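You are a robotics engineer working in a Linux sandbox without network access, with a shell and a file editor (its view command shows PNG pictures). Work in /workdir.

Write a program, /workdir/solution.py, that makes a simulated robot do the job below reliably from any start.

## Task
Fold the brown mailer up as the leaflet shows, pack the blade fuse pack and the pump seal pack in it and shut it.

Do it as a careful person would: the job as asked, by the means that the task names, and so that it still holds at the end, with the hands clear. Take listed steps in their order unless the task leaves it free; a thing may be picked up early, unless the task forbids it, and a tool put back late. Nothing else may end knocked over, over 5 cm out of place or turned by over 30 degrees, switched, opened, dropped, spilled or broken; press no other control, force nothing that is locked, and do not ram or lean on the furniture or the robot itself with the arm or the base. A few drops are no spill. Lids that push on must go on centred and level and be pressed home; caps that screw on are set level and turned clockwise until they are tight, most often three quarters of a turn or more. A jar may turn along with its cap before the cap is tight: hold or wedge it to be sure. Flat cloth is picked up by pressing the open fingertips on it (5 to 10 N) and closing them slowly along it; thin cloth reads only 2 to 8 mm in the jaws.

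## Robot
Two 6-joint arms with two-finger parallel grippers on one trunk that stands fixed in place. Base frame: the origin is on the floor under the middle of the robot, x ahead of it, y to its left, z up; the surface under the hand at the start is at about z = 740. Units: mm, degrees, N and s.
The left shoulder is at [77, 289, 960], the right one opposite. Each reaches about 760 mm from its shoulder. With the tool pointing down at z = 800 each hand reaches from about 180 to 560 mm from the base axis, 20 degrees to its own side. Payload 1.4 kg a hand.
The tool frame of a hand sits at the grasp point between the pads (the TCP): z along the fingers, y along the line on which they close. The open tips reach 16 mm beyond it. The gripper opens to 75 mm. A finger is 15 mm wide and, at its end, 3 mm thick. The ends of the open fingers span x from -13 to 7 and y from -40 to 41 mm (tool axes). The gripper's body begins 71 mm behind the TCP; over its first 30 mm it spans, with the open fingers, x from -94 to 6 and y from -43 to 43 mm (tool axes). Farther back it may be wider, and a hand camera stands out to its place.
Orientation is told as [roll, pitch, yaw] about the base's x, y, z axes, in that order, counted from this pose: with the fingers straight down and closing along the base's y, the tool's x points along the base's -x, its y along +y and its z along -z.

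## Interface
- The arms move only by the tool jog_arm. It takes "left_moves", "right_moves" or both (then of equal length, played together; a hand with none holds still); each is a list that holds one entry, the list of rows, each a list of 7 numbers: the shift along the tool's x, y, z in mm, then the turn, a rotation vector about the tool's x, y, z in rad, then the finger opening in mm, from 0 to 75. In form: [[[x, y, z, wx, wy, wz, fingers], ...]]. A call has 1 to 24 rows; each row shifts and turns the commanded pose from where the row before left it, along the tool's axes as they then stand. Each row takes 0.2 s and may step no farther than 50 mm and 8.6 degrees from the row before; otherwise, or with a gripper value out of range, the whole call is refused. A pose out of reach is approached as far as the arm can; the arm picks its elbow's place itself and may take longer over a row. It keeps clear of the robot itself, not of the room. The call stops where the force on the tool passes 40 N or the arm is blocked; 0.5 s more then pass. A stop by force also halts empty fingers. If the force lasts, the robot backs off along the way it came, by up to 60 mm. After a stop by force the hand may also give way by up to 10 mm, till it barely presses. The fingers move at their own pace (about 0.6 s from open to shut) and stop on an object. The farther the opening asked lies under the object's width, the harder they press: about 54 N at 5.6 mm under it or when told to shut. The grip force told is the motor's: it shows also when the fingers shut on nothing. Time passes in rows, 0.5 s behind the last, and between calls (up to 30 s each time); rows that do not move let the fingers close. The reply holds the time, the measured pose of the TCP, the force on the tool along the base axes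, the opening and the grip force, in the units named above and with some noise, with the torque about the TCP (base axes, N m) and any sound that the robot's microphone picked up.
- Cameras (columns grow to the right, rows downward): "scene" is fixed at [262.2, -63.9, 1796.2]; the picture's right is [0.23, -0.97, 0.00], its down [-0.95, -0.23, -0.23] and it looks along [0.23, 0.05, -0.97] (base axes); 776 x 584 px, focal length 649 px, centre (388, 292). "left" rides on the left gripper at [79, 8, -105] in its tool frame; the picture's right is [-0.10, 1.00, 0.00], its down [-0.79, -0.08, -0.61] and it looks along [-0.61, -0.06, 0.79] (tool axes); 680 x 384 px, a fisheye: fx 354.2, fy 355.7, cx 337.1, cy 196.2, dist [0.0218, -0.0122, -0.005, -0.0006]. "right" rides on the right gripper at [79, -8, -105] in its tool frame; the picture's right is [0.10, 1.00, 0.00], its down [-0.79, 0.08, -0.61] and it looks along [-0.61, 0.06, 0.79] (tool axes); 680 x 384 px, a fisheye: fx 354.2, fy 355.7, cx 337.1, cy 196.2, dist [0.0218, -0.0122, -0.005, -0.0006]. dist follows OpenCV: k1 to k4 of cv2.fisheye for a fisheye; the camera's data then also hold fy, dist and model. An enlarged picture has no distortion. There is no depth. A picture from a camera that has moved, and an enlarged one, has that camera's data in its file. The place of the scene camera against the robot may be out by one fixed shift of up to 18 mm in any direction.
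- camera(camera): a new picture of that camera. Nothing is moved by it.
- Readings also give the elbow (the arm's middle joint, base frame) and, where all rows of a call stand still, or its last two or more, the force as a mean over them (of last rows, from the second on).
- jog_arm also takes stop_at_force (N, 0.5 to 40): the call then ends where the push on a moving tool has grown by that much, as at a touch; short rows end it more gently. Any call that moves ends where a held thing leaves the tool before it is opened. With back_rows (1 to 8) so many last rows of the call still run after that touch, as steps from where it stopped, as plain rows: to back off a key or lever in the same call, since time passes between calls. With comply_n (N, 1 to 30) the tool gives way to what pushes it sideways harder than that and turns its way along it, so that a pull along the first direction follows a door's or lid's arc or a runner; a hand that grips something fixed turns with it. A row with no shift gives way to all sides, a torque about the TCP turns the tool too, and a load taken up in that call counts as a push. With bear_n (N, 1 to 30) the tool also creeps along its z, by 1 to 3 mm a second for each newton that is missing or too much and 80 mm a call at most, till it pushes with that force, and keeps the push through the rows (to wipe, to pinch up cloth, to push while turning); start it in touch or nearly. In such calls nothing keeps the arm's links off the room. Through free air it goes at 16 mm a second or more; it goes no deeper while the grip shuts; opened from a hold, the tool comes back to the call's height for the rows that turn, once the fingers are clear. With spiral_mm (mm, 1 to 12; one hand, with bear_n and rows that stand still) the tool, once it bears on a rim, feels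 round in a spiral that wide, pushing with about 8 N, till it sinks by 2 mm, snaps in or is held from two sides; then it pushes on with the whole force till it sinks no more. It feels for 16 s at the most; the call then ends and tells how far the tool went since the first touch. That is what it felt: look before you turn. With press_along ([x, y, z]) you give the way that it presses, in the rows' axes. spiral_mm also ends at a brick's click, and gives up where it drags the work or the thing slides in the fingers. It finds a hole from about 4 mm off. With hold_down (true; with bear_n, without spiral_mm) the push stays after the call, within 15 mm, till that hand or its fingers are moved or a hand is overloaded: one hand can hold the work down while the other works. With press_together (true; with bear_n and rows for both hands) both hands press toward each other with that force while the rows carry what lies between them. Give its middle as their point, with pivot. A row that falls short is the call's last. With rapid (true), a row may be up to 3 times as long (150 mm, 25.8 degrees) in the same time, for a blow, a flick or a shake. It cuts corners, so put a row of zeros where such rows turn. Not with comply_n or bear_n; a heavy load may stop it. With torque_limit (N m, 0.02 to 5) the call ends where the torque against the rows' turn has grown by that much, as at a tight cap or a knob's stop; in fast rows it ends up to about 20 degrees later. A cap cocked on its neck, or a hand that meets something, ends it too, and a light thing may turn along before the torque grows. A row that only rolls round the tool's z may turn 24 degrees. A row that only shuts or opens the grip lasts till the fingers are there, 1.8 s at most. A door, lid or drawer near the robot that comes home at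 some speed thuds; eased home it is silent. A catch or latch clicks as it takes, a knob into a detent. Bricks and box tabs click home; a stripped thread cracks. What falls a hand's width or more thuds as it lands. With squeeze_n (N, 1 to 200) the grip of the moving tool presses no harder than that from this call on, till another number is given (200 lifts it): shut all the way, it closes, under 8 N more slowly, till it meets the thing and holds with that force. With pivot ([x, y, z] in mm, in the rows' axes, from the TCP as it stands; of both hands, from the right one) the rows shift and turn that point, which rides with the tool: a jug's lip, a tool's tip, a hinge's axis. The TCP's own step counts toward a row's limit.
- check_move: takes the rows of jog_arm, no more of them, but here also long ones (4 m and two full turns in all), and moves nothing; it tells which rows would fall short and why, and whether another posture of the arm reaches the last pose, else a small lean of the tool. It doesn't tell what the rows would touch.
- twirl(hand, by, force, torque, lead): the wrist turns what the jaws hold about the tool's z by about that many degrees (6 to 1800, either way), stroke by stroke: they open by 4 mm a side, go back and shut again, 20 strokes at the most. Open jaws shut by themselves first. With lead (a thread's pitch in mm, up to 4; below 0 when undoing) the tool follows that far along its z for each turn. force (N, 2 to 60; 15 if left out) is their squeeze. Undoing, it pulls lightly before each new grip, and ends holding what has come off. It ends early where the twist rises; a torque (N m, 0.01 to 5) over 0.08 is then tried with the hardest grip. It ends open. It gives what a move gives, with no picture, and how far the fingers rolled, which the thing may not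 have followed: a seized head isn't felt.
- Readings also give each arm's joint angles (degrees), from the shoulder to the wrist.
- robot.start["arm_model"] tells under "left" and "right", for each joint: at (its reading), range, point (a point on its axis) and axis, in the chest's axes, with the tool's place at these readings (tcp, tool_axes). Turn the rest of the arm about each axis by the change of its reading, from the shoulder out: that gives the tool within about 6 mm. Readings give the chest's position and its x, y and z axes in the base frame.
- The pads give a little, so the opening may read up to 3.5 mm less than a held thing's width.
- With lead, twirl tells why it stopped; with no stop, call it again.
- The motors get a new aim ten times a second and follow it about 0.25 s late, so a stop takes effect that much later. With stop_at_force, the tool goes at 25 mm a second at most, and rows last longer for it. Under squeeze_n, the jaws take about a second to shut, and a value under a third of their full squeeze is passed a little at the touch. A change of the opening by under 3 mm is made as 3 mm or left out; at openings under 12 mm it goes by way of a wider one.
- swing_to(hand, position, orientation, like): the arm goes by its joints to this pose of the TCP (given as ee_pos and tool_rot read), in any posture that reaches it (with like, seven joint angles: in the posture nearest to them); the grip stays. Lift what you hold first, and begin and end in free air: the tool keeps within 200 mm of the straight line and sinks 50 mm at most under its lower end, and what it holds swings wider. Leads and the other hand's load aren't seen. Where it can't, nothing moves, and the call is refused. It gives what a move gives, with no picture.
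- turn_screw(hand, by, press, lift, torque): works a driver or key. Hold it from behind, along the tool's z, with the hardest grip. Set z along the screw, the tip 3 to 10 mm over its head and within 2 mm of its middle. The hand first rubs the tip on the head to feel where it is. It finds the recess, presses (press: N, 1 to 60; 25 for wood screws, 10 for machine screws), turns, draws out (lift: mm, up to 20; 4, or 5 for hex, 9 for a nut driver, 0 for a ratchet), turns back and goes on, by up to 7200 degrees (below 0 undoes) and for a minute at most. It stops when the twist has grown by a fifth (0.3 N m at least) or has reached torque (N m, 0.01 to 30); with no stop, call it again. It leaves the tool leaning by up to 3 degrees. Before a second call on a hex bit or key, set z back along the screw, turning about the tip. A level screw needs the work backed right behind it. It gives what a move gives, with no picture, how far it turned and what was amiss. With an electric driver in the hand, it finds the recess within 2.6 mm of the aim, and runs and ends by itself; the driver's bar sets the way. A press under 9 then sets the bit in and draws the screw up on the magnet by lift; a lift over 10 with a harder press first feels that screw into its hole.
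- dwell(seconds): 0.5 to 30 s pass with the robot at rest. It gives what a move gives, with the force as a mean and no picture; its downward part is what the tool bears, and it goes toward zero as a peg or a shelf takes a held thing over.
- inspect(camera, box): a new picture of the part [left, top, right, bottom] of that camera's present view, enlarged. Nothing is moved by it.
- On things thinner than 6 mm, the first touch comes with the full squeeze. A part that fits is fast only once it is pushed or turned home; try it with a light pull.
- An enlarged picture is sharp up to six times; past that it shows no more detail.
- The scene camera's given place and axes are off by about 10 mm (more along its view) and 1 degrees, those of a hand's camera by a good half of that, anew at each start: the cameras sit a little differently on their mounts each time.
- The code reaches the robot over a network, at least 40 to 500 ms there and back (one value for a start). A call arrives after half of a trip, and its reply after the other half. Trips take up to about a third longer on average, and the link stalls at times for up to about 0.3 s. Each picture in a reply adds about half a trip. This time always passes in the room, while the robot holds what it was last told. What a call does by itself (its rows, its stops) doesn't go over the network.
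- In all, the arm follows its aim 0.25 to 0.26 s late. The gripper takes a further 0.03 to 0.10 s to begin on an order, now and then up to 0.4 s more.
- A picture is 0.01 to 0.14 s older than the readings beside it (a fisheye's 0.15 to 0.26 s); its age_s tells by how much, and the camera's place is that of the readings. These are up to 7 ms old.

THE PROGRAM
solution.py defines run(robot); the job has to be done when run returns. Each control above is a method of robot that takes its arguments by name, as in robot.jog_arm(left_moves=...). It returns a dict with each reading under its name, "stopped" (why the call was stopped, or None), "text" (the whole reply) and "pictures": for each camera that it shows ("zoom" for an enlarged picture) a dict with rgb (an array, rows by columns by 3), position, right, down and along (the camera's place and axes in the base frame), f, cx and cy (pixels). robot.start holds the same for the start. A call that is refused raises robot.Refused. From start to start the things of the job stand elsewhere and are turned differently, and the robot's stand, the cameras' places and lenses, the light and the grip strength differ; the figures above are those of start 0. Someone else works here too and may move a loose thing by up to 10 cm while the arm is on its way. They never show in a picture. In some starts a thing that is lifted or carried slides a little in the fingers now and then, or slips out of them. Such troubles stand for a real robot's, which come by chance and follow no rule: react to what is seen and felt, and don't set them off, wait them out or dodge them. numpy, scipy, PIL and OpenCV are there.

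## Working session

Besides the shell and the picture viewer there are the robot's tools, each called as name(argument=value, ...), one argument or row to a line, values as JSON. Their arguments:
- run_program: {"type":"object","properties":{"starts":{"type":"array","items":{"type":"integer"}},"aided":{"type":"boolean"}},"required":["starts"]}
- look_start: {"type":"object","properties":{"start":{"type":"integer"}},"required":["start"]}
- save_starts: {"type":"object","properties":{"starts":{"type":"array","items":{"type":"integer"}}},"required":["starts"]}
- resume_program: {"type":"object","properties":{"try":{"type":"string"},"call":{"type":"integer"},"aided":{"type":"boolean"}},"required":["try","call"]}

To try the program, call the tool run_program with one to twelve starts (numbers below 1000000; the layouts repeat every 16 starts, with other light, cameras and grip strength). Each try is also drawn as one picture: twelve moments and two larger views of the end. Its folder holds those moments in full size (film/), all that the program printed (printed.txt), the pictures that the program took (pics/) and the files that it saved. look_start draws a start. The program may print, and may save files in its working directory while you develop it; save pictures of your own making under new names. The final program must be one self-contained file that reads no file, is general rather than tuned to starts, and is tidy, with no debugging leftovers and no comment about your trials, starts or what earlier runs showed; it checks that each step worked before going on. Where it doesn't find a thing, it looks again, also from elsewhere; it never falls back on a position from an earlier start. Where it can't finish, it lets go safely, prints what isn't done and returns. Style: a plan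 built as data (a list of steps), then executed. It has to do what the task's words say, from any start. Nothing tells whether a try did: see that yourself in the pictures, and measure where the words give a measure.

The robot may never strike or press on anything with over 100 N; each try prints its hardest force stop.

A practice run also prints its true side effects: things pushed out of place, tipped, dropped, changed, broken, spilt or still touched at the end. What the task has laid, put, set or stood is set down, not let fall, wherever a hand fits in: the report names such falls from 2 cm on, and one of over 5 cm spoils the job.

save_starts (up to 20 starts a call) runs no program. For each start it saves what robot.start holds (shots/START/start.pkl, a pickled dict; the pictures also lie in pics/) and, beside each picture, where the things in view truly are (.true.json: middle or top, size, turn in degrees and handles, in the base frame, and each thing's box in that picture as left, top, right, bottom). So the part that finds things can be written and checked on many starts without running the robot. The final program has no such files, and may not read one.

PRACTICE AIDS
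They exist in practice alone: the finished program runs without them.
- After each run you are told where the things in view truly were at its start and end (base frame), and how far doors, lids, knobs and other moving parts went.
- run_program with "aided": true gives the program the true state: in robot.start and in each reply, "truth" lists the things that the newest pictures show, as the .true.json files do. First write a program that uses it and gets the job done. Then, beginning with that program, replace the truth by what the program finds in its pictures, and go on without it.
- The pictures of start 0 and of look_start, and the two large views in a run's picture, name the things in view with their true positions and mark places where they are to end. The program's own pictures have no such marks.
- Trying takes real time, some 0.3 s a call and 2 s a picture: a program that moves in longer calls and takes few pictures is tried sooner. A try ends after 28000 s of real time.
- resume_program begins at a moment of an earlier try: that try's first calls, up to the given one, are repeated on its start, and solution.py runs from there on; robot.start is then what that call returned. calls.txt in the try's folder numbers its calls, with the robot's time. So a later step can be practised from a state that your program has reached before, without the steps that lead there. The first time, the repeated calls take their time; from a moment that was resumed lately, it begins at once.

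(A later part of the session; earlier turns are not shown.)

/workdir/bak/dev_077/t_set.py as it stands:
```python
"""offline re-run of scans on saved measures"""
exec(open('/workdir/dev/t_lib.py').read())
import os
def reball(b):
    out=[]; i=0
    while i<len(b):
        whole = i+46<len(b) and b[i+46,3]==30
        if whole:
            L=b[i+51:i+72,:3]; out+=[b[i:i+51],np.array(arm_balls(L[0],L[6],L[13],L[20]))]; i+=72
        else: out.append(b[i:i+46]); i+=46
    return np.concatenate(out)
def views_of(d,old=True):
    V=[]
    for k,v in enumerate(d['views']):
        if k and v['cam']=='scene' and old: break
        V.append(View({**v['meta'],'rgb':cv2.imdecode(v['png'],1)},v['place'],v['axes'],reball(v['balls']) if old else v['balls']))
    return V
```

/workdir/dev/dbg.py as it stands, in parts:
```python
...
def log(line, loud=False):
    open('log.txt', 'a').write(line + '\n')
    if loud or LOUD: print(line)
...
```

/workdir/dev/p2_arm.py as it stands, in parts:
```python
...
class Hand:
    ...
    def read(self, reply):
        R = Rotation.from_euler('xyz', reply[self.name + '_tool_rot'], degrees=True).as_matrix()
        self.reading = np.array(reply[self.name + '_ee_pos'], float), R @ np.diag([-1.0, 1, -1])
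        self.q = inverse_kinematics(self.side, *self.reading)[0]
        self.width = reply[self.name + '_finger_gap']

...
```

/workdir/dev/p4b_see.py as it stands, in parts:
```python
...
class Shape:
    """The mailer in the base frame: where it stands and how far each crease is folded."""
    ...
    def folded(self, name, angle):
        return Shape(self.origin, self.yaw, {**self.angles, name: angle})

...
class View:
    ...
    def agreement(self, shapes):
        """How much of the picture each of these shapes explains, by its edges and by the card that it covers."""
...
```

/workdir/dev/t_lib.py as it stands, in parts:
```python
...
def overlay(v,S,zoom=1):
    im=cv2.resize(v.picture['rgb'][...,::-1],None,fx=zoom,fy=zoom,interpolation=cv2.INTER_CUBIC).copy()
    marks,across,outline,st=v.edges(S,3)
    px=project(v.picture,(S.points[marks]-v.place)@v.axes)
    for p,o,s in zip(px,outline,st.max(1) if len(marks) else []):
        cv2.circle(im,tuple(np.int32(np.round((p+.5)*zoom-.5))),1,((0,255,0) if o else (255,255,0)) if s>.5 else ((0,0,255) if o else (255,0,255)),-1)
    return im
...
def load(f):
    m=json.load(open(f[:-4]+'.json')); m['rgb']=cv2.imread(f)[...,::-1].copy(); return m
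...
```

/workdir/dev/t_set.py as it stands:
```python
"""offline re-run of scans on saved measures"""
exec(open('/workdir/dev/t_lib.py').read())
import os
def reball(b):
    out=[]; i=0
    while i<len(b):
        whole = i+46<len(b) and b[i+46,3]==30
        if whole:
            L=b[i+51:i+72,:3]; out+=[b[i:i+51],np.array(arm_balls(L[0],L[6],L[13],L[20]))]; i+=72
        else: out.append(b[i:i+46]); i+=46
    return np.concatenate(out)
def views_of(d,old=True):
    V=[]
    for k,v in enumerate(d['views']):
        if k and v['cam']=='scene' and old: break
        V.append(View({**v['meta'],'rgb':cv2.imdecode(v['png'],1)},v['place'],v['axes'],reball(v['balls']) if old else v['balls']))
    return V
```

```bash
cd /workdir && python3 - <<'E'
import re,glob
for d in sorted(glob.glob('runs/07[5-7]_start*')):
    A={}; out=[]; side=None; state=0
    for l in open(d+'/log.txt'):
        if l.startswith('      .'):
            for k,v in re.findall(r'(\w+)=(-?\d+)',l): A[k]=int(v)
            if 'roll_side r' in l and ('p[1 -0 -7]' in l or 'p[1 0 -7]' in l or '-7 ]' in l or ' -7]' in l) and state==0: a=dict(A); state=1
            if 'relax' in l and state==1: print(d[5:],'start',{k:a.get(k) for k in('B','F','tR','eBR','eFR')},'end',{k:A.get(k) for k in('B','F','tR')}); state=2
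E
grep -v '!!' runs/077_start4/log.txt | awk '/^7 /{p=1} /^18 /{p=0} p' | cut -c1-150 | grep -v 'fold_ear\|hold\|press\|release\|see ' 
```

```text
076_start1 start {'B': 80, 'F': 89, 'tR': 71, 'eBR': 92, 'eFR': 90} end {'B': 84, 'F': 85, 'tR': 77}
076_start11 start {'B': 83, 'F': 85, 'tR': 69, 'eBR': 90, 'eFR': 89} end {'B': 83, 'F': 85, 'tR': 78}
076_start13 start {'B': 83, 'F': 85, 'tR': 69, 'eBR': 91, 'eFR': 91} end {'B': 83, 'F': 85, 'tR': 73}
076_start3 start {'B': 83, 'F': 85, 'tR': 68, 'eBR': 90, 'eFR': 91} end {'B': 83, 'F': 85, 'tR': 79}
076_start8 start {'B': 83, 'F': 85, 'tR': 69, 'eBR': 91, 'eFR': 90} end {'B': 83, 'F': 85, 'tR': 74}
076_start9 start {'B': 80, 'F': 90, 'tR': 71, 'eBR': 94, 'eFR': 94} end {'B': 82, 'F': 86, 'tR': 70}
077_start0 start {'B': 92, 'F': 85, 'tR': 24, 'eBR': 134, 'eFR': 91} end {'B': 81, 'F': 82, 'tR': 43}
077_start10 start {'B': 83, 'F': 85, 'tR': 69, 'eBR': 89, 'eFR': 90} end {'B': 83, 'F': 85, 'tR': 75}
077_start12 start {'B': 92, 'F': 85, 'tR': 15, 'eBR': 137, 'eFR': 88} end {'B': 81, 'F': 77, 'tR': 43}
077_start14 start {'B': 84, 'F': 85, 'tR': 68, 'eBR': 91, 'eFR': 91} end {'B': 84, 'F': 85, 'tR': 79}
077_start15 start {'B': 83, 'F': 85, 'tR': 69, 'eBR': 89, 'eFR': 91} end {'B': 83, 'F': 85, 'tR': 76}
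077_start2 start {'B': 83, 'F': 86, 'tR': 69, 'eBR': 90, 'eFR': 89} end {'B': 83, 'F': 86, 'tR': 74}
077_start3 start {'B': 82, 'F': 85, 'tR': 69, 'eBR': 90, 'eFR': 89} end {'B': 82, 'F': 85, 'tR': 78}
077_start4 start {'B': 81, 'F': 85, 'tR': 61, 'eBR': 90, 'eFR': 90} end {'B': 81, 'F': 85, 'tR': 63}
077_start5 start {'B': 82, 'F': 85, 'tR': 69, 'eBR': 91, 'eFR': 90} end {'B': 82, 'F': 85, 'tR': 76}
077_start6 start {'B': 83, 'F': 85, 'tR': 69, 'eBR': 91, 'eFR': 90} end {'B': 83, 'F': 85, 'tR': 76}
077_start7 start {'B': 82, 'F': 86, 'tR': 66, 'eBR': 90, 'eFR': 90} end {'B': 82, 'F': 86, 'tR': 69}
077_start9 start {'B': 83, 'F': 85, 'tR': 71, 'eBR': 90, 'eFR': 91} end {'B': 83, 'F': 85, 'tR': 77}
7 fold the back wall up call 174 t=335
   #178 369,-8,-88 d-2,0,0 q390/402 v2
      .179 push_back_wall r[105 163 62] e[-1 -2 -4] p[0 0 0] g0 |  | 371 -8 -88
      .180 push_back_wall r[107 -53 74] e[1 1 2] p[-0 -0.7 -1.2] g0 | eBL=-3 eBR=-3 wR=11 lid=16 | 371 -8 -88
      .182 push_back_wall r[200 60 150] e[-1 2 5] p[0 0 0] g0 | eBL=-1 B=82 eBR=-1 wR=2 | 371 -8 -88
   #185 369,-7,-88 d-2,1,0 q370/377 v2 B=82
8 fold the front wall up call 185 t=384
      .186 fold_front_wall r[-29 -104  37] e[1 -3 -1] p[0 0 0] g38 |  | 371 -8 -88
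      .187 fold_front_wall r[-33 -21 36] e[-3 -5 8] p[-0  2.1 -3.4] g38 | eFL=-3 eFR=-3 F=138 | 371 -8 -88
      .189 fold_front_wall r[152 -58 143] e[2 2 3] p[0 0 0] g38 | eFL=-1 eFR=-1 F=142 | 371 -8 -88
   #192 369,-8,-88 d-2,0,0 q329/341 v2 L58 F=86 lid=4
10 fold the right back ear in call 192 t=425
   #209 370,-8,-88 d-1,0,0 q383/387 v2 L25 B=69 eBR=94
9 straighten the back wall call 209 t=473
      .210 push_back_wall r[106 135 98] e[-0 -1 -6] p[0 0 0] g0 |  | 371 -8 -88
      .211 push_back_wall r[107 121 116] e[1 1 -1] p[-0 -0.1 0.1] g0 |  | 371 -8 -88
      .212 push_back_wall r[106 105 124] e[0 -1 -2] p[-0.1 -0.3 0.2] g0 |  | 371 -8 -88
      .213 push_back_wall r[107 88 131] e[1 -1 -2] p[-0.1 -0.5 0.4] g0 | B=78 | 371 -8 -88
      .214 push_back_wall r[105 70 134] e[-1 -2 -2] p[-0.2 -0.5 0.5] g0 | B=85 | 371 -8 -88
      .215 push_back_wall r[105 53 137] e[-1 -1 1] p[-0.1 -0.5 0.6] g0 |  | 371 -8 -88
      .216 push_back_wall r[201 49 150] e[0 -1 1] p[0 0 0] g0 |  | 371 -8 -88
   #219 369,-7,-88 d-2,1,0 q360/368 v2 B=81
12 fold the right front ear in call 219 t=491
   #236 370,-6,-88 d-1,2,0 q357/367 v2 L16 F=76 eFR=89
11 straighten the front wall call 236 t=538
      .237 straighten r[63 -92 40] e[3 -5 -4] p[0 0 0] g0 |  | 371 -8 -88
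      .238 straighten r[59 -71 51] e[-1 2 1] p[-0  0.4 0.1] g0 | F=82 | 371 -8 -88
      .239 straighten r[59 -60 51] e[-1 3 0] p[0.1 1.1 -0 ] g0 | F=92 | 371 -8 -88
      .240 straighten r[59 -59 52] e[-1 -2 0] p[0.2 0.8 -0.2] g0 |  | 371 -8 -88
      .241 straighten r[51 -66 119] e[-9 11 11] p[0 0 0] g0 | F=85 | 371 -8 -88
   #244 370,-7,-88 d-1,1,0 q366/375 v2 L56 F=85
14 fold the left back ear in call 244 t=553
   #249 369,-7,-88 d-2,0,0 q552/562 v3
   #253 371,-5,-87 d-1,-0,0 q330/332 v2
   #270 371,-6,-87 d-1,-1,-0 q386/396 v2 L31 B=68 eBL=94
13 straighten the back wall call 270 t=616
      .271 push_back_wall l[105 138 104] e[-1 1 2] p[-0 0 0] g0 |  | 372 -5 -87
      .272 push_back_wall l[106 124 116] e[0 2 1] p[-0 -0.1 0.1] g0 |  | 372 -5 -87
      .273 push_back_wall l[106 109 123] e[0 2 -2] p[-0 -0.4 0 ] g0 | B=71 | 372 -5 -87
      .274 push_back_wall l[106 89 130] e[-0 -1 -3] p[-0 -0.8 0.2] g0 | B=78 | 372 -5 -87
      .275 push_back_wall l[108 72 135] e[2 -1 -1] p[-0 -0.9 0.4] g0 | B=84 | 372 -5 -87
      .276 push_back_wall l[107 52 136] e[1 -2 -0] p[-0.2 -1  0.4] g0 |  | 372 -5 -87
      .277 push_back_wall l[202 51 151] e[1 1 2] p[-0 0 0] g0 |  | 372 -5 -87
   #280 370,-6,-87 d-2,-1,-0 q375/382 v2 B=81
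16 fold the left front ear in call 280 t=634
   #297 369,-5,-87 d-3,-0,-0 q376/384 v2 L20 F=79 eFL=87(90)
```

```bash
cd /workdir && for s in 2 5 3; do echo "== $s"; awk '/^30 /{p=1} p' runs/077_start$s/log.txt | grep -v '!!\|hold \|let_go' | cut -c1-150 | head -48; done
```

```text
== 2
30 fold the tuck flap call 555 t=1054
      .556 fold_tuck r[53 43 212] e[1 1 -1] p[0 0 0] g50 |  | 362 -7 -91
      .558 fold_tuck r[53 13 180] e[1 1 -2] p[0 1.7 0 ] g2 | tk=72 | 363 -7 -91
      .559 fold_tuck r[52 13 182] e[0 -1 -1] p[-0  2.1 -4.9] g2 |  | 363 -8 -91
      .560 fold_tuck r[53  9 177] e[1 2 2] p[-0  1.9 -4.3] g13 | lid=14 tk=65 | 363 -8 -91
      .561 fold_tuck r[53  7 175] e[1 3 8] p[-0.1 1.6 -4.2] g19 |  | 363 -8 -91
      .562 fold_tuck r[54  8 175] e[2 2 14] p[-0.2 1.4 -4.7] g24 |  | 363 -8 -91
      .563 fold_tuck r[53 16 172] e[1 4 15] p[-0.4 1.4 -5.7] g24 | lid=11 tk=86 | 363 -8 -91
      .564 fold_tuck r[52 22 165] e[0 4 11] p[-0.2 1.6 -5.7] g25 | lid=9 tk=109 | 363 -8 -91
      .565 fold_tuck r[53 22 165] e[1 2 11] p[-0.2 1.6 -5.6] g25 |  | 363 -8 -91
      .567 fold_tuck r[175 -38 219] e[5 7 -1] p[0 0 0] g44 | lid=12 tk=89 | 362 -9 -91
      .568 see r[231 -36 230] e[1 -1 -3] p[0 0 0] g44 |  | 362 -9 -91
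   #570 367,-4,-90 d5,5,1 q129/159 v2 L6 lid=4(12) tk=102(89)
31 tilt the lid call 570 t=1082
      .574 see l[230 -35 230] e[1 0 -3] p[-0 0 0] g36 |  | 362 -9 -91
   #577 368,-5,-90 d6,4,1 q308/346 v3 lid=8 tk=105(62)
      .578 tilt_lid r[12 26 178] e[4 -3 9] p[0 0 -2] g24 | lid=9 tk=81 | 362 -8 -91
      .579 tilt_lid r[13 11 169] e[5 -13  4] p[-0 -0.4 -4.5] g24 | lid=19 tk=96 | 362 -8 -91
      .580 tilt_lid r[13  5 167] e[5 -8 6] p[-0.4 1.1 -5.4] g24 | lid=21 | 362 -8 -91
      .581 tilt_lid r[13  1 166] e[5 -5 8] p[-0.4 1 -4.7] g24 |  | 362 -8 -91
      .582 tilt_lid r[13 -20 151] e[5 -11  3] p[-0.5 0.8 -3.9] g24 | lid=36 tk=92 | 362 -8 -91
      .583 tilt_lid r[13 -9 136] e[5 -5 1] p[-0.5 1.6 -3.3] g24 | lid=45 tk=83 | 362 -8 -91
      .584 tilt_lid r[172 -10 222] e[2 -0 2] p[0 0 0] g24 | lid=20 tk=62 | 376 -3 -91
      .585 see r[231 -31 237] e[0 1 4] p[0 0 0] g24 |  | 376 -3 -91
   #588 381,1,-90 d5,4,1 q448/455 v3 L78 lid=23(20) tk=62
32 shut the lid call 588 t=1108
      .589 tuck_in r[8 -27 174] e[0 -3 -0] p[0 0 0] g57 | tk=65 | 376 -3 -91
      .590 tuck_in r[8 -30 166] e[-0 -2 2] p[0  0 -0.4] g57 | lid=23 tk=73 | 376 -3 -91
      .591 tuck_in r[8 -36 151] e[-0 -4 2] p[0  0.2 -1.2] g57 | lid=27 tk=84 | 376 -3 -91
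      .592 tuck_in r[9 -33 138] e[1 -4 1] p[0  0.5 -2 ] g53 | lid=32 tk=96 | 377 -3 -91
      .593 tuck_in r[9 -28 128] e[1 -3 2] p[-0.1 0.9 -2.5] g43 | lid=37 tk=108 | 381 -3 -91
      .594 tuck_in r[8 -35 117] e[0 -3 2] p[-0.1 1.1 -2.5] g43 | B=91 lid=44 | 381 -3 -91
      .595 tuck_in r[8 -41 106] e[0 -4 1] p[-0.1 1.1 -2.6] g43 | lid=51 | 381 -3 -91
   #597 386,1,-90 d1,4,2 q125/129 v2 L24 lid=53(50) tk=102(105)
      .598 tuck_in r[6 -33 113] e[-1 -3 0] p[0 0 -2] g38 | lid=48 | 390 -2 -92
      .599 tuck_in r[7 -38 105] e[-1 -3 2] p[0.1 0.2 -2 ] g38 | lid=54 tk=104 | 391 -2 -92
   #601 396,2,-90 d5,4,2 q134/135 v2 L27 lid=56(54) tk=99(104)
  >>#602 stopped in row 2 (right hand): the held thing left the tool; the commanded pose is now the measured one
      .605 tuck_in r[7 -37 112] e[-1 -3 1] p[0 0 -2] g32 |  | 398 -3 -91
      .606 tuck_in r[9 -43 100] e[-0 -4 -2] p[0.1 0.3 -2.1] g31 | lid=60 tk=99 | 400 -4 -91
   #608 405,1,-90 d5,5,1 q176/177 v2 L82 lid=62(60) tk=94(99)
      .609 tuck_in r[171 -32 221] e[1 3 1] p[0 0 0] g61 | lid=34 tk=64 | 407 -3 -91
      .610 see l[231 -34 231] e[1 1 -2] p[-0 0 0] g36 r[231 -31 237] e[0 2 4] p[0 0 0] g61 |  | 407 -3 -91
   #613 412,2,-90 d5,5,1 q386/394 v3 L72 lid=36(34) tk=67(64)
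32 shut the lid call 613 t=1144
      .614 tuck_in r[7 -49 152] e[-1 -3 2] p[0 0 0] g67 |  | 407 -3 -91
      .615 tuck_in r[7 -51 142] e[-1 -3 2] p[0  0 -0.4] g67 | lid=37 tk=74 | 407 -3 -91
      .616 tuck_in r[8 -55 124] e[0 -8 -1] p[0.1 0.2 -1.2] g67 | lid=44 tk=80 | 408 -4 -91
== 5
30 fold the tuck flap call 565 t=1162
      .566 fold_tuck r[51 49 212] e[-1 0 -1] p[0 0 0] g50 |  | 368 -1 -92
      .568 fold_tuck r[52 21 182] e[-0 1 -1] p[-0  1.7 0 ] g2 | B=88 tk=76 | 368 -1 -92
      .569 fold_tuck r[51 22 184] e[-1 -0 -0] p[-0  1.7 -4.8] g2 |  | 368 -1 -92
      .570 fold_tuck r[52 16 178] e[0 0 0] p[0  1.6 -4.4] g13 | B=89 lid=11 tk=68 | 368 -1 -92
      .571 fold_tuck r[52 13 177] e[-0 1 6] p[-0  1.5 -4.1] g18 |  | 368 -1 -92
      .572 fold_tuck r[52 14 173] e[-0 0 9] p[0  1.4 -4.6] g25 | tk=78 | 368 -1 -92
      .573 fold_tuck r[51 24 172] e[-1 5 12] p[0  1.5 -5.3] g25 | lid=7 tk=93 | 368 -1 -92
      .574 fold_tuck r[52 26 166] e[-0 1 9] p[0.1 1.4 -5.8] g24 | tk=112 | 368 -1 -92
      .575 fold_tuck r[51 30 166] e[-1 3 10] p[0.1 1.5 -5.8] g23 | lid=5 | 368 -1 -92
      .577 fold_tuck r[173 -37 220] e[3 8 0] p[0 0 0] g44 | lid=8 tk=65 | 368 -1 -92
      .578 see r[232 -23 230] e[0 -1 -3] p[0 0 0] g44 |  | 368 -1 -92
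   #580 377,-8,-93 d9,-7,-1 q146/178 v2 L15 lid=2(8) tk=82(65)
31 tilt the lid call 580 t=1193
      .584 see l[227 -47 229] e[-1 -1 -4] p[-0 0 0] g36 |  | 368 -1 -93
   #587 376,-6,-93 d8,-5,-0 q316/322 v3 lid=8 tk=64
      .588 tilt_lid r[10 30 180] e[2 -0 2] p[0 0 -2] g24 | tk=75 | 368 -1 -93
      .589 tilt_lid r[10 14 174] e[2 -8 1] p[0 -0.4 -4.5] g24 | lid=16 tk=81 | 368 -1 -93
      .590 tilt_lid r[10  8 171] e[2 -3 2] p[-0.2 0.7 -5.1] g24 | B=91 lid=18 tk=84 | 368 -1 -93
      .591 tilt_lid r[10  5 170] e[2 1 4] p[-0.4 1 -4.4] g24 |  | 368 -1 -93
      .592 tilt_lid r[10 -17 155] e[2 -4 0] p[-0.5 0.8 -3.8] g24 | lid=33 | 368 -1 -93
      .593 tilt_lid r[11 -9 135] e[3 -5 0] p[-0.6 1.5 -3.3] g24 | lid=44 | 368 -1 -93
      .594 tilt_lid r[173 -10 223] e[3 0 3] p[0 0 0] g24 | lid=20 tk=65 | 376 1 -93
      .595 see r[232 -19 237] e[0 1 4] p[0 0 0] g24 |  | 376 1 -93
   #598 384,-4,-93 d8,-5,-0 q395/426 v3 L52 lid=23(20) tk=64
32 shut the lid call 598 t=1221
      .599 tuck_in r[7 -26 173] e[-1 -2 0] p[0 0 0] g58 | tk=67 | 376 1 -93
      .600 tuck_in r[7 -30 163] e[-1 -2 1] p[0  0 -0.4] g58 | lid=22 tk=76 | 376 1 -93
      .601 tuck_in r[8 -37 147] e[-0 -6 -1] p[0.1 0.2 -1 ] g58 | lid=28 tk=86 | 376 1 -93
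      .602 tuck_in r[8 -32 139] e[-0 -3 3] p[0.1 0.7 -1.5] g53 | lid=31 tk=96 | 376 1 -93
      .603 tuck_in r[8 -31 129] e[0 -7 2] p[0.1 1 -2.1] g44 | lid=38 tk=106 | 377 1 -93
      .604 tuck_in r[8 -36 117] e[0 -5 1] p[0  1.2 -2.2] g44 | lid=45 | 380 1 -92
      .605 tuck_in r[7 -39 106] e[-1 -2 2] p[0  1.2 -2.3] g44 | lid=50 tk=104 | 384 2 -93
   #607 392,-3,-94 d8,-5,-1 q160/162 v2 L30 lid=53(51) tk=98(104)
      .608 tuck_in r[7 -36 113] e[-2 -3 0] p[0 0 -2] g38 | lid=48 tk=109 | 389 1 -93
      .609 tuck_in r[8 -41 102] e[-1 -3 0] p[0.1 0.2 -2 ] g38 | lid=54 | 388 1 -93
   #611 396,-4,-94 d8,-5,-1 q160/163 v2 L28 lid=57(54) tk=103(108)
      .612 tuck_in r[7 -34 110] e[-1 -3 -1] p[0 0 -2] g33 | lid=50 tk=115 | 393 1 -93
      .613 tuck_in r[8 -40 101] e[-1 -4 -0] p[0.1 0.3 -1.9] g33 | lid=56 tk=112 | 393 0 -93
   #615 401,-5,-93 d8,-5,-0 q182/185 v2 L29 lid=58(56) tk=107(111)
      .616 tuck_in r[175 -27 221] e[5 1 1] p[0 0 0] g61 | lid=32 tk=66 | 401 0 -93
      .617 see r[232 -18 237] e[-0 2 4] p[0 0 0] g61 |  | 401 0 -93
   #620 409,-5,-94 d8,-5,-1 q397/400 v3 L45 lid=34(32) tk=68
32 shut the lid call 620 t=1254
      .621 tuck_in r[8 -44 154] e[-0 -1 0] p[0 0 0] g66 |  | 401 0 -93
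      .622 tuck_in r[8 -46 144] e[-0 -2 2] p[0  0 -0.4] g66 | lid=35 tk=75 | 401 0 -93
      .623 tuck_in r[8 -50 129] e[0 -5 1] p[0  0.1 -1.1] g66 | lid=40 tk=84 | 401 0 -93
      .624 tuck_in r[9 -48 118] e[1 -8 -0] p[-0  0.6 -1.8] g53 | lid=49 tk=87 | 403 0 -93
== 3
30 fold the tuck flap call 569 t=1207
      .570 fold_tuck r[51 46 212] e[-1 0 -2] p[0 0 0] g50 |  | 366 -3 -90
      .572 fold_tuck r[53 16 182] e[1 1 -1] p[-0  1.7 0 ] g2 | tk=72 | 366 -3 -90
      .573 fold_tuck r[52 17 183] e[0 0 -1] p[-0  2 -4.8] g2 |  | 366 -3 -90
      .574 fold_tuck r[52 11 178] e[-0 1 2] p[0  1.8 -4.3] g14 | lid=11 | 367 -3 -89
      .575 fold_tuck r[52  9 176] e[-0 3 7] p[0  1.6 -4.2] g19 | tk=75 | 367 -3 -89
      .576 fold_tuck r[51  9 167] e[-1 0 4] p[0  1.4 -4.8] g24 | tk=96 | 367 -3 -89
      .577 fold_tuck r[51 16 159] e[-1 2 2] p[0.1 1.5 -5.1] g25 | tk=117 | 367 -3 -89
      .578 fold_tuck r[51 19 154] e[-1 -1 -1] p[0.2 1.5 -5.2] g24 | lid=8 tk=128 | 367 -3 -89
      .579 fold_tuck r[51 24 155] e[-1 2 0] p[0.2 1.6 -5 ] g24 | lid=6 tk=130 | 367 -3 -89
      .581 fold_tuck r[172 -36 218] e[2 9 -2] p[0 0 0] g44 | tk=76 | 367 -3 -89
      .582 see r[229 -37 229] e[-1 -1 -4] p[0 0 0] g44 |  | 367 -3 -89
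   #584 366,-4,-89 d-1,-1,-0 q188/214 v2 L27 tk=73(76)
31 tilt the lid call 584 t=1239
      .588 see l[229 -28 232] e[-2 3 -1] p[-0 0 0] g36 |  | 367 -3 -89
   #591 366,-3,-90 d-1,-0,-1 q412/449 v3
      .592 tilt_lid r[9 30 178] e[1 -1 2] p[0 0 -2] g24 | lid=8 tk=87 | 367 -3 -89
      .593 tilt_lid r[10 14 169] e[2 -9 -2] p[0 -0.4 -4.5] g24 | lid=16 tk=99 | 367 -3 -89
      .594 tilt_lid r[10 10 167] e[2 -2 0] p[-0.1 0.8 -4.8] g24 | lid=17 tk=102 | 367 -3 -89
      .595 tilt_lid r[9  5 165] e[1 1 2] p[-0.3 0.9 -4.1] g24 | B=91 lid=19 | 367 -3 -89
      .596 tilt_lid r[9 -11 155] e[1 1 2] p[-0.4 0.8 -3.2] g24 | lid=28 | 367 -3 -89
      .597 tilt_lid r[9  3 144] e[1 6 8] p[-0.5 1.3 -3 ] g24 | lid=34 | 367 -3 -89
      .598 tilt_lid r[171 -7 221] e[1 3 1] p[0 0 0] g24 | lid=15 tk=76 | 369 0 -90
      .599 see r[230 -35 236] e[0 1 3] p[0 0 0] g24 |  | 369 0 -90
   #602 368,0,-90 d-1,0,0 q427/463 v3 L31 lid=18(15) tk=75
32 shut the lid call 602 t=1270
      .603 tuck_in r[5 -18 172] e[-3 -2 -0] p[0 0 0] g59 | tk=78 | 369 0 -90
      .604 tuck_in r[5 -21 163] e[-3 -1 0] p[0  0 -0.4] g59 | lid=17 tk=87 | 369 0 -90
      .605 tuck_in r[7 -25 150] e[-1 -3 -1] p[0.3 0.1 -1 ] g54 | lid=22 tk=96 | 369 0 -90
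      .606 tuck_in r[7 -23 142] e[-1 -1 1] p[0.4 0.4 -1.5] g50 | lid=24 tk=105 | 369 0 -90
      .607 tuck_in r[8 -20 135] e[-0 -1 3] p[0.5 0.5 -2 ] g45 | lid=26 tk=115 | 368 0 -90
      .608 tuck_in r[8 -32 118] e[-0 -1 2] p[0.5 0.6 -2.3] g45 | lid=38 | 368 0 -90
      .609 tuck_in r[8 -38 106] e[0 -1 2] p[0.5 0.7 -2.5] g45 | lid=46 | 368 0 -90
   #611 368,-1,-90 d-0,-1,0 q156/160 v2 L19 lid=48(46) tk=112(116)
      .612 tuck_in r[6 -41 97] e[-2 -0 2] p[0  0 -1.8] g45 | lid=51 tk=117 | 368 0 -90
      .613 tuck_in r[6 -44 88] e[-2 -1 2] p[0.1 0 -2 ] g45 | lid=56 | 368 0 -90
      .614 tuck_in r[7 -46 77] e[-1 -2 -0] p[0.3 0.1 -2.2] g45 | lid=63 tk=116 | 368 0 -90
      .615 tuck_in r[8 -47 67] e[-0 -2 -1] p[0.3 0.3 -2.2] g45 | lid=69 | 368 0 -90
      .616 tuck_in r[6 -5 85] e[-2 11 2] p[-0 -0.5 -3 ] g75 | lid=74 tk=102 | 367 -1 -91
      .617 shut_lid r[6 -9 70] e[-2 -2 -5] p[0  0 -4.5] g75 | lid=90 tk=90 | 365 -1 -91
      .618 shut_lid r[6 -10 68] e[-2 -1 -0] p[0.2 0.2 -4 ] g75 | lid=91 tk=88 | 365 -1 -91
      .619 shut_lid r[6 -10 67] e[-2 -1 3] p[0.4 0.3 -4 ] g75 |  | 365 -1 -91
      .620 shut_lid r[6 -11 67] e[0 -1 1] p[0  0 -12] g75 |  | 365 -1 -91
      .622 release r[-2 -5 146] e[-8 5 9] p[0 0 0] g75 |  | 365 -1 -91
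      .623 see r[230 -33 236] e[0 3 3] p[0 0 0] g75 |  | 365 -1 -91
   #626 363,-2,-91 d-2,-1,0 q304/340 v3 lid=92 tk=90
      .627 park l[429 -90 183] e[-1 0 -2] p[-0 0 0] g36 r[430 -79 181] e[0 -3 -4] p[0 0 0] g75 |  | 365 -1 -91
```

```bash
cd /workdir && ls -l --time-style=full-iso runs/077_start*/film.png runs/077_start3/ck_00.pkl | awk '{print $7,$9}'; for d in runs/077_start{6,9,10,14,15} runs/076_start{1,11,13}; do echo "== $d"; awk '/fold the tuck/{p=1} /shut the lid/{p=0} p' $d/log.txt | grep 'fold_tuck\|^   #' | grep -v '!!' | sed 's/fold_tuck //; s/| [0-9]* [-0-9]* [-0-9]*$//; s/^ *//; s/ p\[[^]]*\]//; s/ g[0-9]* |//; s/^\.[0-9]* //; s/^#[0-9]* [^ ]* [^ ]* /#/' | cut -c1-70 | paste -sd';' ; done
```

```text
00:00:00.000000000 runs/077_start0/film.png
00:00:00.000000000 runs/077_start10/film.png
00:00:00.000000000 runs/077_start12/film.png
00:00:00.000000000 runs/077_start14/film.png
00:00:00.000000000 runs/077_start15/film.png
00:00:00.000000000 runs/077_start2/film.png
04:11:51.002218504 runs/077_start3/ck_00.pkl
00:00:00.000000000 runs/077_start3/film.png
00:00:00.000000000 runs/077_start4/film.png
00:00:00.000000000 runs/077_start5/film.png
00:00:00.000000000 runs/077_start6/film.png
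00:00:00.000000000 runs/077_start7/film.png
00:00:00.000000000 runs/077_start9/film.png
== runs/077_start6
r[52 47 209] e[0 1 -4]  ;r[53 16 181] e[1 2 -2] tk=72 ;r[53 18 182] e[1 1 -1]  ;r[54 11 177] e[2 1 1] lid=13 tk=67 ;r[53  9 176] e[1 2 7]  ;r[54 13 175] e[2 4 13] tk=71 ;r[53 21 171] e[1 6 13] lid=8 tk=90 ;r[52 25 159] e[0 5 4] lid=6 tk=123 ;r[53 20 148] e[1 -3 -6] lid=9 tk=134 ;r[172 -35 220] e[2 10 0] lid=5 tk=82 ;#q157/162 v2 L24 tk=82 wL=100(95);#q360/368 v3;#q312/320 v3 L29 lid=20(17) tk=82
== runs/077_start9
r[53 49 214] e[1 1 1]  ;r[54 15 182] e[2 2 -1] tk=72 ;r[53 15 184] e[1 1 1]  ;r[55  9 178] e[3 2 3] lid=14 tk=67 ;r[54  7 176] e[2 2 9]  ;r[54  9 176] e[2 3 14] tk=71 ;r[54 15 173] e[2 3 16] lid=12 tk=84 ;r[54 22 163] e[2 3 9] lid=10 tk=114 ;r[54 22 163] e[2 2 9]  ;r[175 -37 222] e[5 8 2] lid=8 tk=66 ;#q170/220 v2 L29 tk=72(66);#q348/382 v3 tk=64;#q419/428 v3 L58 lid=22(19) tk=65
== runs/077_start10
r[50 48 212] e[-2 1 -2]  ;r[52 16 182] e[0 1 -1] tk=74 ;r[51 16 183] e[-1 -0 -0]  ;r[52 10 177] e[-0 1 1] lid=8 tk=80 ;r[52  7 168] e[-0 -0 -0] lid=10 tk=91 ;r[51 10 163] e[-1 2 1] lid=8 tk=103 ;r[51 16 157] e[-1 1 -1] tk=115 ;r[51 22 156] e[-1 2 1] lid=4 tk=121 ;r[51 21 151] e[-1 -2 -3] lid=7 tk=128 ;r[173 -36 221] e[3 9 1] tk=74 ;#q233/250 v2 L27 tk=81(74);#q407/414 v3 tk=74;#q393/398 v3 L37 lid=23(20) tk=74
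== runs/077_start14
r[50 48 212] e[-2 -0 -2]  ;r[52 15 181] e[-0 0 -2] tk=74 ;r[51 17 183] e[-1 1 -1]  ;r[52 11 176] e[-0 1 0] lid=12 tk=69 ;r[51  8 175] e[-1 2 7]  ;r[51 10 174] e[-1 1 11] tk=73 ;r[51 19 169] e[-1 4 11] lid=8 tk=94 ;r[51 22 162] e[-1 1 7] tk=113 ;r[51 28 163] e[-1 5 8] lid=6 tk=116 ;r[174 -36 220] e[4 9 0] tk=67 ;#q207/213 v2 L30 tk=71(67);#q379/386 v3 tk=66;#q390/396 v3 L59 lid=23(20) tk=66
== runs/077_start15
r[51 52 215] e[-1 2 1]  ;r[54 18 183] e[2 2 -0] B=88 tk=76 ;r[53 19 184] e[1 0 0]  ;r[54 12 174] e[2 0 -2] lid=8 tk=85 ;r[53  9 169] e[1 0 -0] tk=93 ;r[52 14 164] e[0 3 1] tk=104 ;r[52 18 161] e[0 2 2] lid=5 tk=112 ;r[52 25 158] e[0 3 2] lid=3 tk=120 ;r[53 24 153] e[1 -1 -2] lid=6 tk=128 ;r[172 -36 223] e[2 9 3] B=90 tk=75 ;#q214/218 v2 L31 tk=79(75);#q461/466 v3 tk=74 wL=97(95);#q397/404 v3 L58 lid=19(16) tk=74
== runs/076_start1
r[52 53 214] e[0 1 -0]  ;r[53 21 181] e[1 1 -2] B=88 tk=77 ;r[52 21 183] e[0 -1 -1]  ;r[53 14 176] e[1 -1 -3] lid=6 tk=84 ;r[53 12 172] e[1 -0 1] tk=88 ;r[52 14 164] e[0 1 -1] tk=103 ;r[52 21 161] e[0 1 1] lid=3 tk=111 ;r[52 27 158] e[0 1 1] lid=1 tk=119 ;r[53 27 157] e[1 -1 1]  ;r[172 -38 221] e[2 7 1] B=89 lid=5 tk=70 ;#q0.91/167 tk=75(70) wL=101(93);#q0.81/281 wL=95;#q0.91/297 lid=22 tk=73(70) wL=89(93) wR=90(95)
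== runs/076_start11
r[51 51 212] e[-1 0 -2]  ;r[52 21 181] e[0 2 -2] tk=76 ;r[50 21 183] e[-2 -0 -0]  ;r[51 14 176] e[-1 -1 -1] lid=7 tk=83 ;r[51 10 170] e[-1 -1 -1] tk=91 ;r[50 13 164] e[-2 0 0] tk=103 ;r[50 20 160] e[-2 1 1] lid=5 tk=114 ;r[50 26 158] e[-2 1 1] lid=3 tk=121 ;r[51 26 155] e[-1 -1 -1] tk=125 ;r[171 -36 222] e[1 9 2] lid=6 tk=73 ;#q0.77/137 tk=81(73) wL=88(95) wR=107(93);#q0.76/251 tk=79(73) wL=94 wR=99(93);#q0.88/275 lid=22 tk=75(73) wL=90(95) wR=90(93)
== runs/076_start13
r[52 53 212] e[0 0 -2]  ;r[53 21 181] e[1 1 -2] tk=75 ;r[53 21 182] e[1 -1 -2]  ;r[53 16 176] e[1 0 -3] lid=13 tk=65 ;r[53 14 174] e[1 2 4]  ;r[52 14 173] e[0 1 9] tk=67 ;r[51 24 174] e[-1 4 14] lid=10 tk=71 ;r[51 27 173] e[-1 1 16] tk=74 ;r[51 28 173] e[-1 1 16]  ;r[172 -36 220] e[2 9 -0] B=91 lid=6 tk=42 ;#q0.84/162 tk=43 wL=109(94);r[51 12 195] e[-1 -2 -5]  ;r[50 12 181] e[-2 1 -2] tk=72 ;r[50 12 182] e[-2 -1 -2]  ;r[51  5 171] e[-1 -1 -3] B=89 lid=9 tk=86 ;r[50  4 166] e[-2 0 -1] tk=93 ;r[50  7 161] e[-2 1 0] tk=104 ;r[50 14 159] e[-2 2 3] lid=6 tk=111 ;r[50 16 154] e[-2 -2 0] tk=120 ;r[50 21 154] e[-2 1 1] lid=4 tk=124 ;r[171 -38 220] e[1 7 0] lid=6 tk=72 ;#q0.81/151 tk=76(72) wL=109(94);#q0.77/249 wL=107(94) wR=94;#q0.84/256 lid=20 tk=74 wL=105(94)
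```

```bash
cd /workdir && export OMP_NUM_THREADS=1 && cat > /tmp/e5.py <<'E'
exec(open('/workdir/dev/t_set.py').read())
rows=[]
for f in sys.argv[1:]:
    d=pickle.load(open(f'/workdir/runs/{f}.pkl','rb')); V=views_of(d,False); sh=Shape(*d['after'])
    for name in d['expected']:
        angles=np.arange(-5,131,5); shapes=[sh.folded(name,a) for a in angles]
        for v in V: s=v.agreement(shapes); print(name,(s-s.max()).round().astype(int))
    rows.append(np.hstack([cv2.resize(overlay(v,sh),(600,450) if k==0 else (797,450)) for k,v in enumerate(V[:2])]))
cv2.imwrite('/tmp/m.png',np.vstack(rows))
E
python3 /tmp/e5.py 077_start2/see_0570 077_start5/see_0580
```

```text
tuck [-80 -45 -20 -20   0 -23 -28 -28 -27 -25 -24 -23 -21 -19 -17 -15 -13 -11 -10 -11 -11  -9 -10 -10 -11 -12 -13 -16]
tuck [-15 -17 -19 -21 -20 -19 -19 -20 -16 -17 -18 -11 -14 -20 -25 -26 -23 -19 -15  -8  -5  -3   0   0  -2  -3  -3  -6]
tuck [-65 -15  -2   0 -23 -23 -20 -18 -17 -17 -16 -17 -17 -17 -16 -16 -16 -16 -16 -17 -15 -15 -16 -16 -18 -19 -21 -24]
tuck [-27 -29 -30 -32 -32 -33 -34 -32 -38 -39 -43 -29 -32 -39 -43 -36 -16   0  -4 -18 -27 -28 -28 -28 -27 -26 -27 -28]
```

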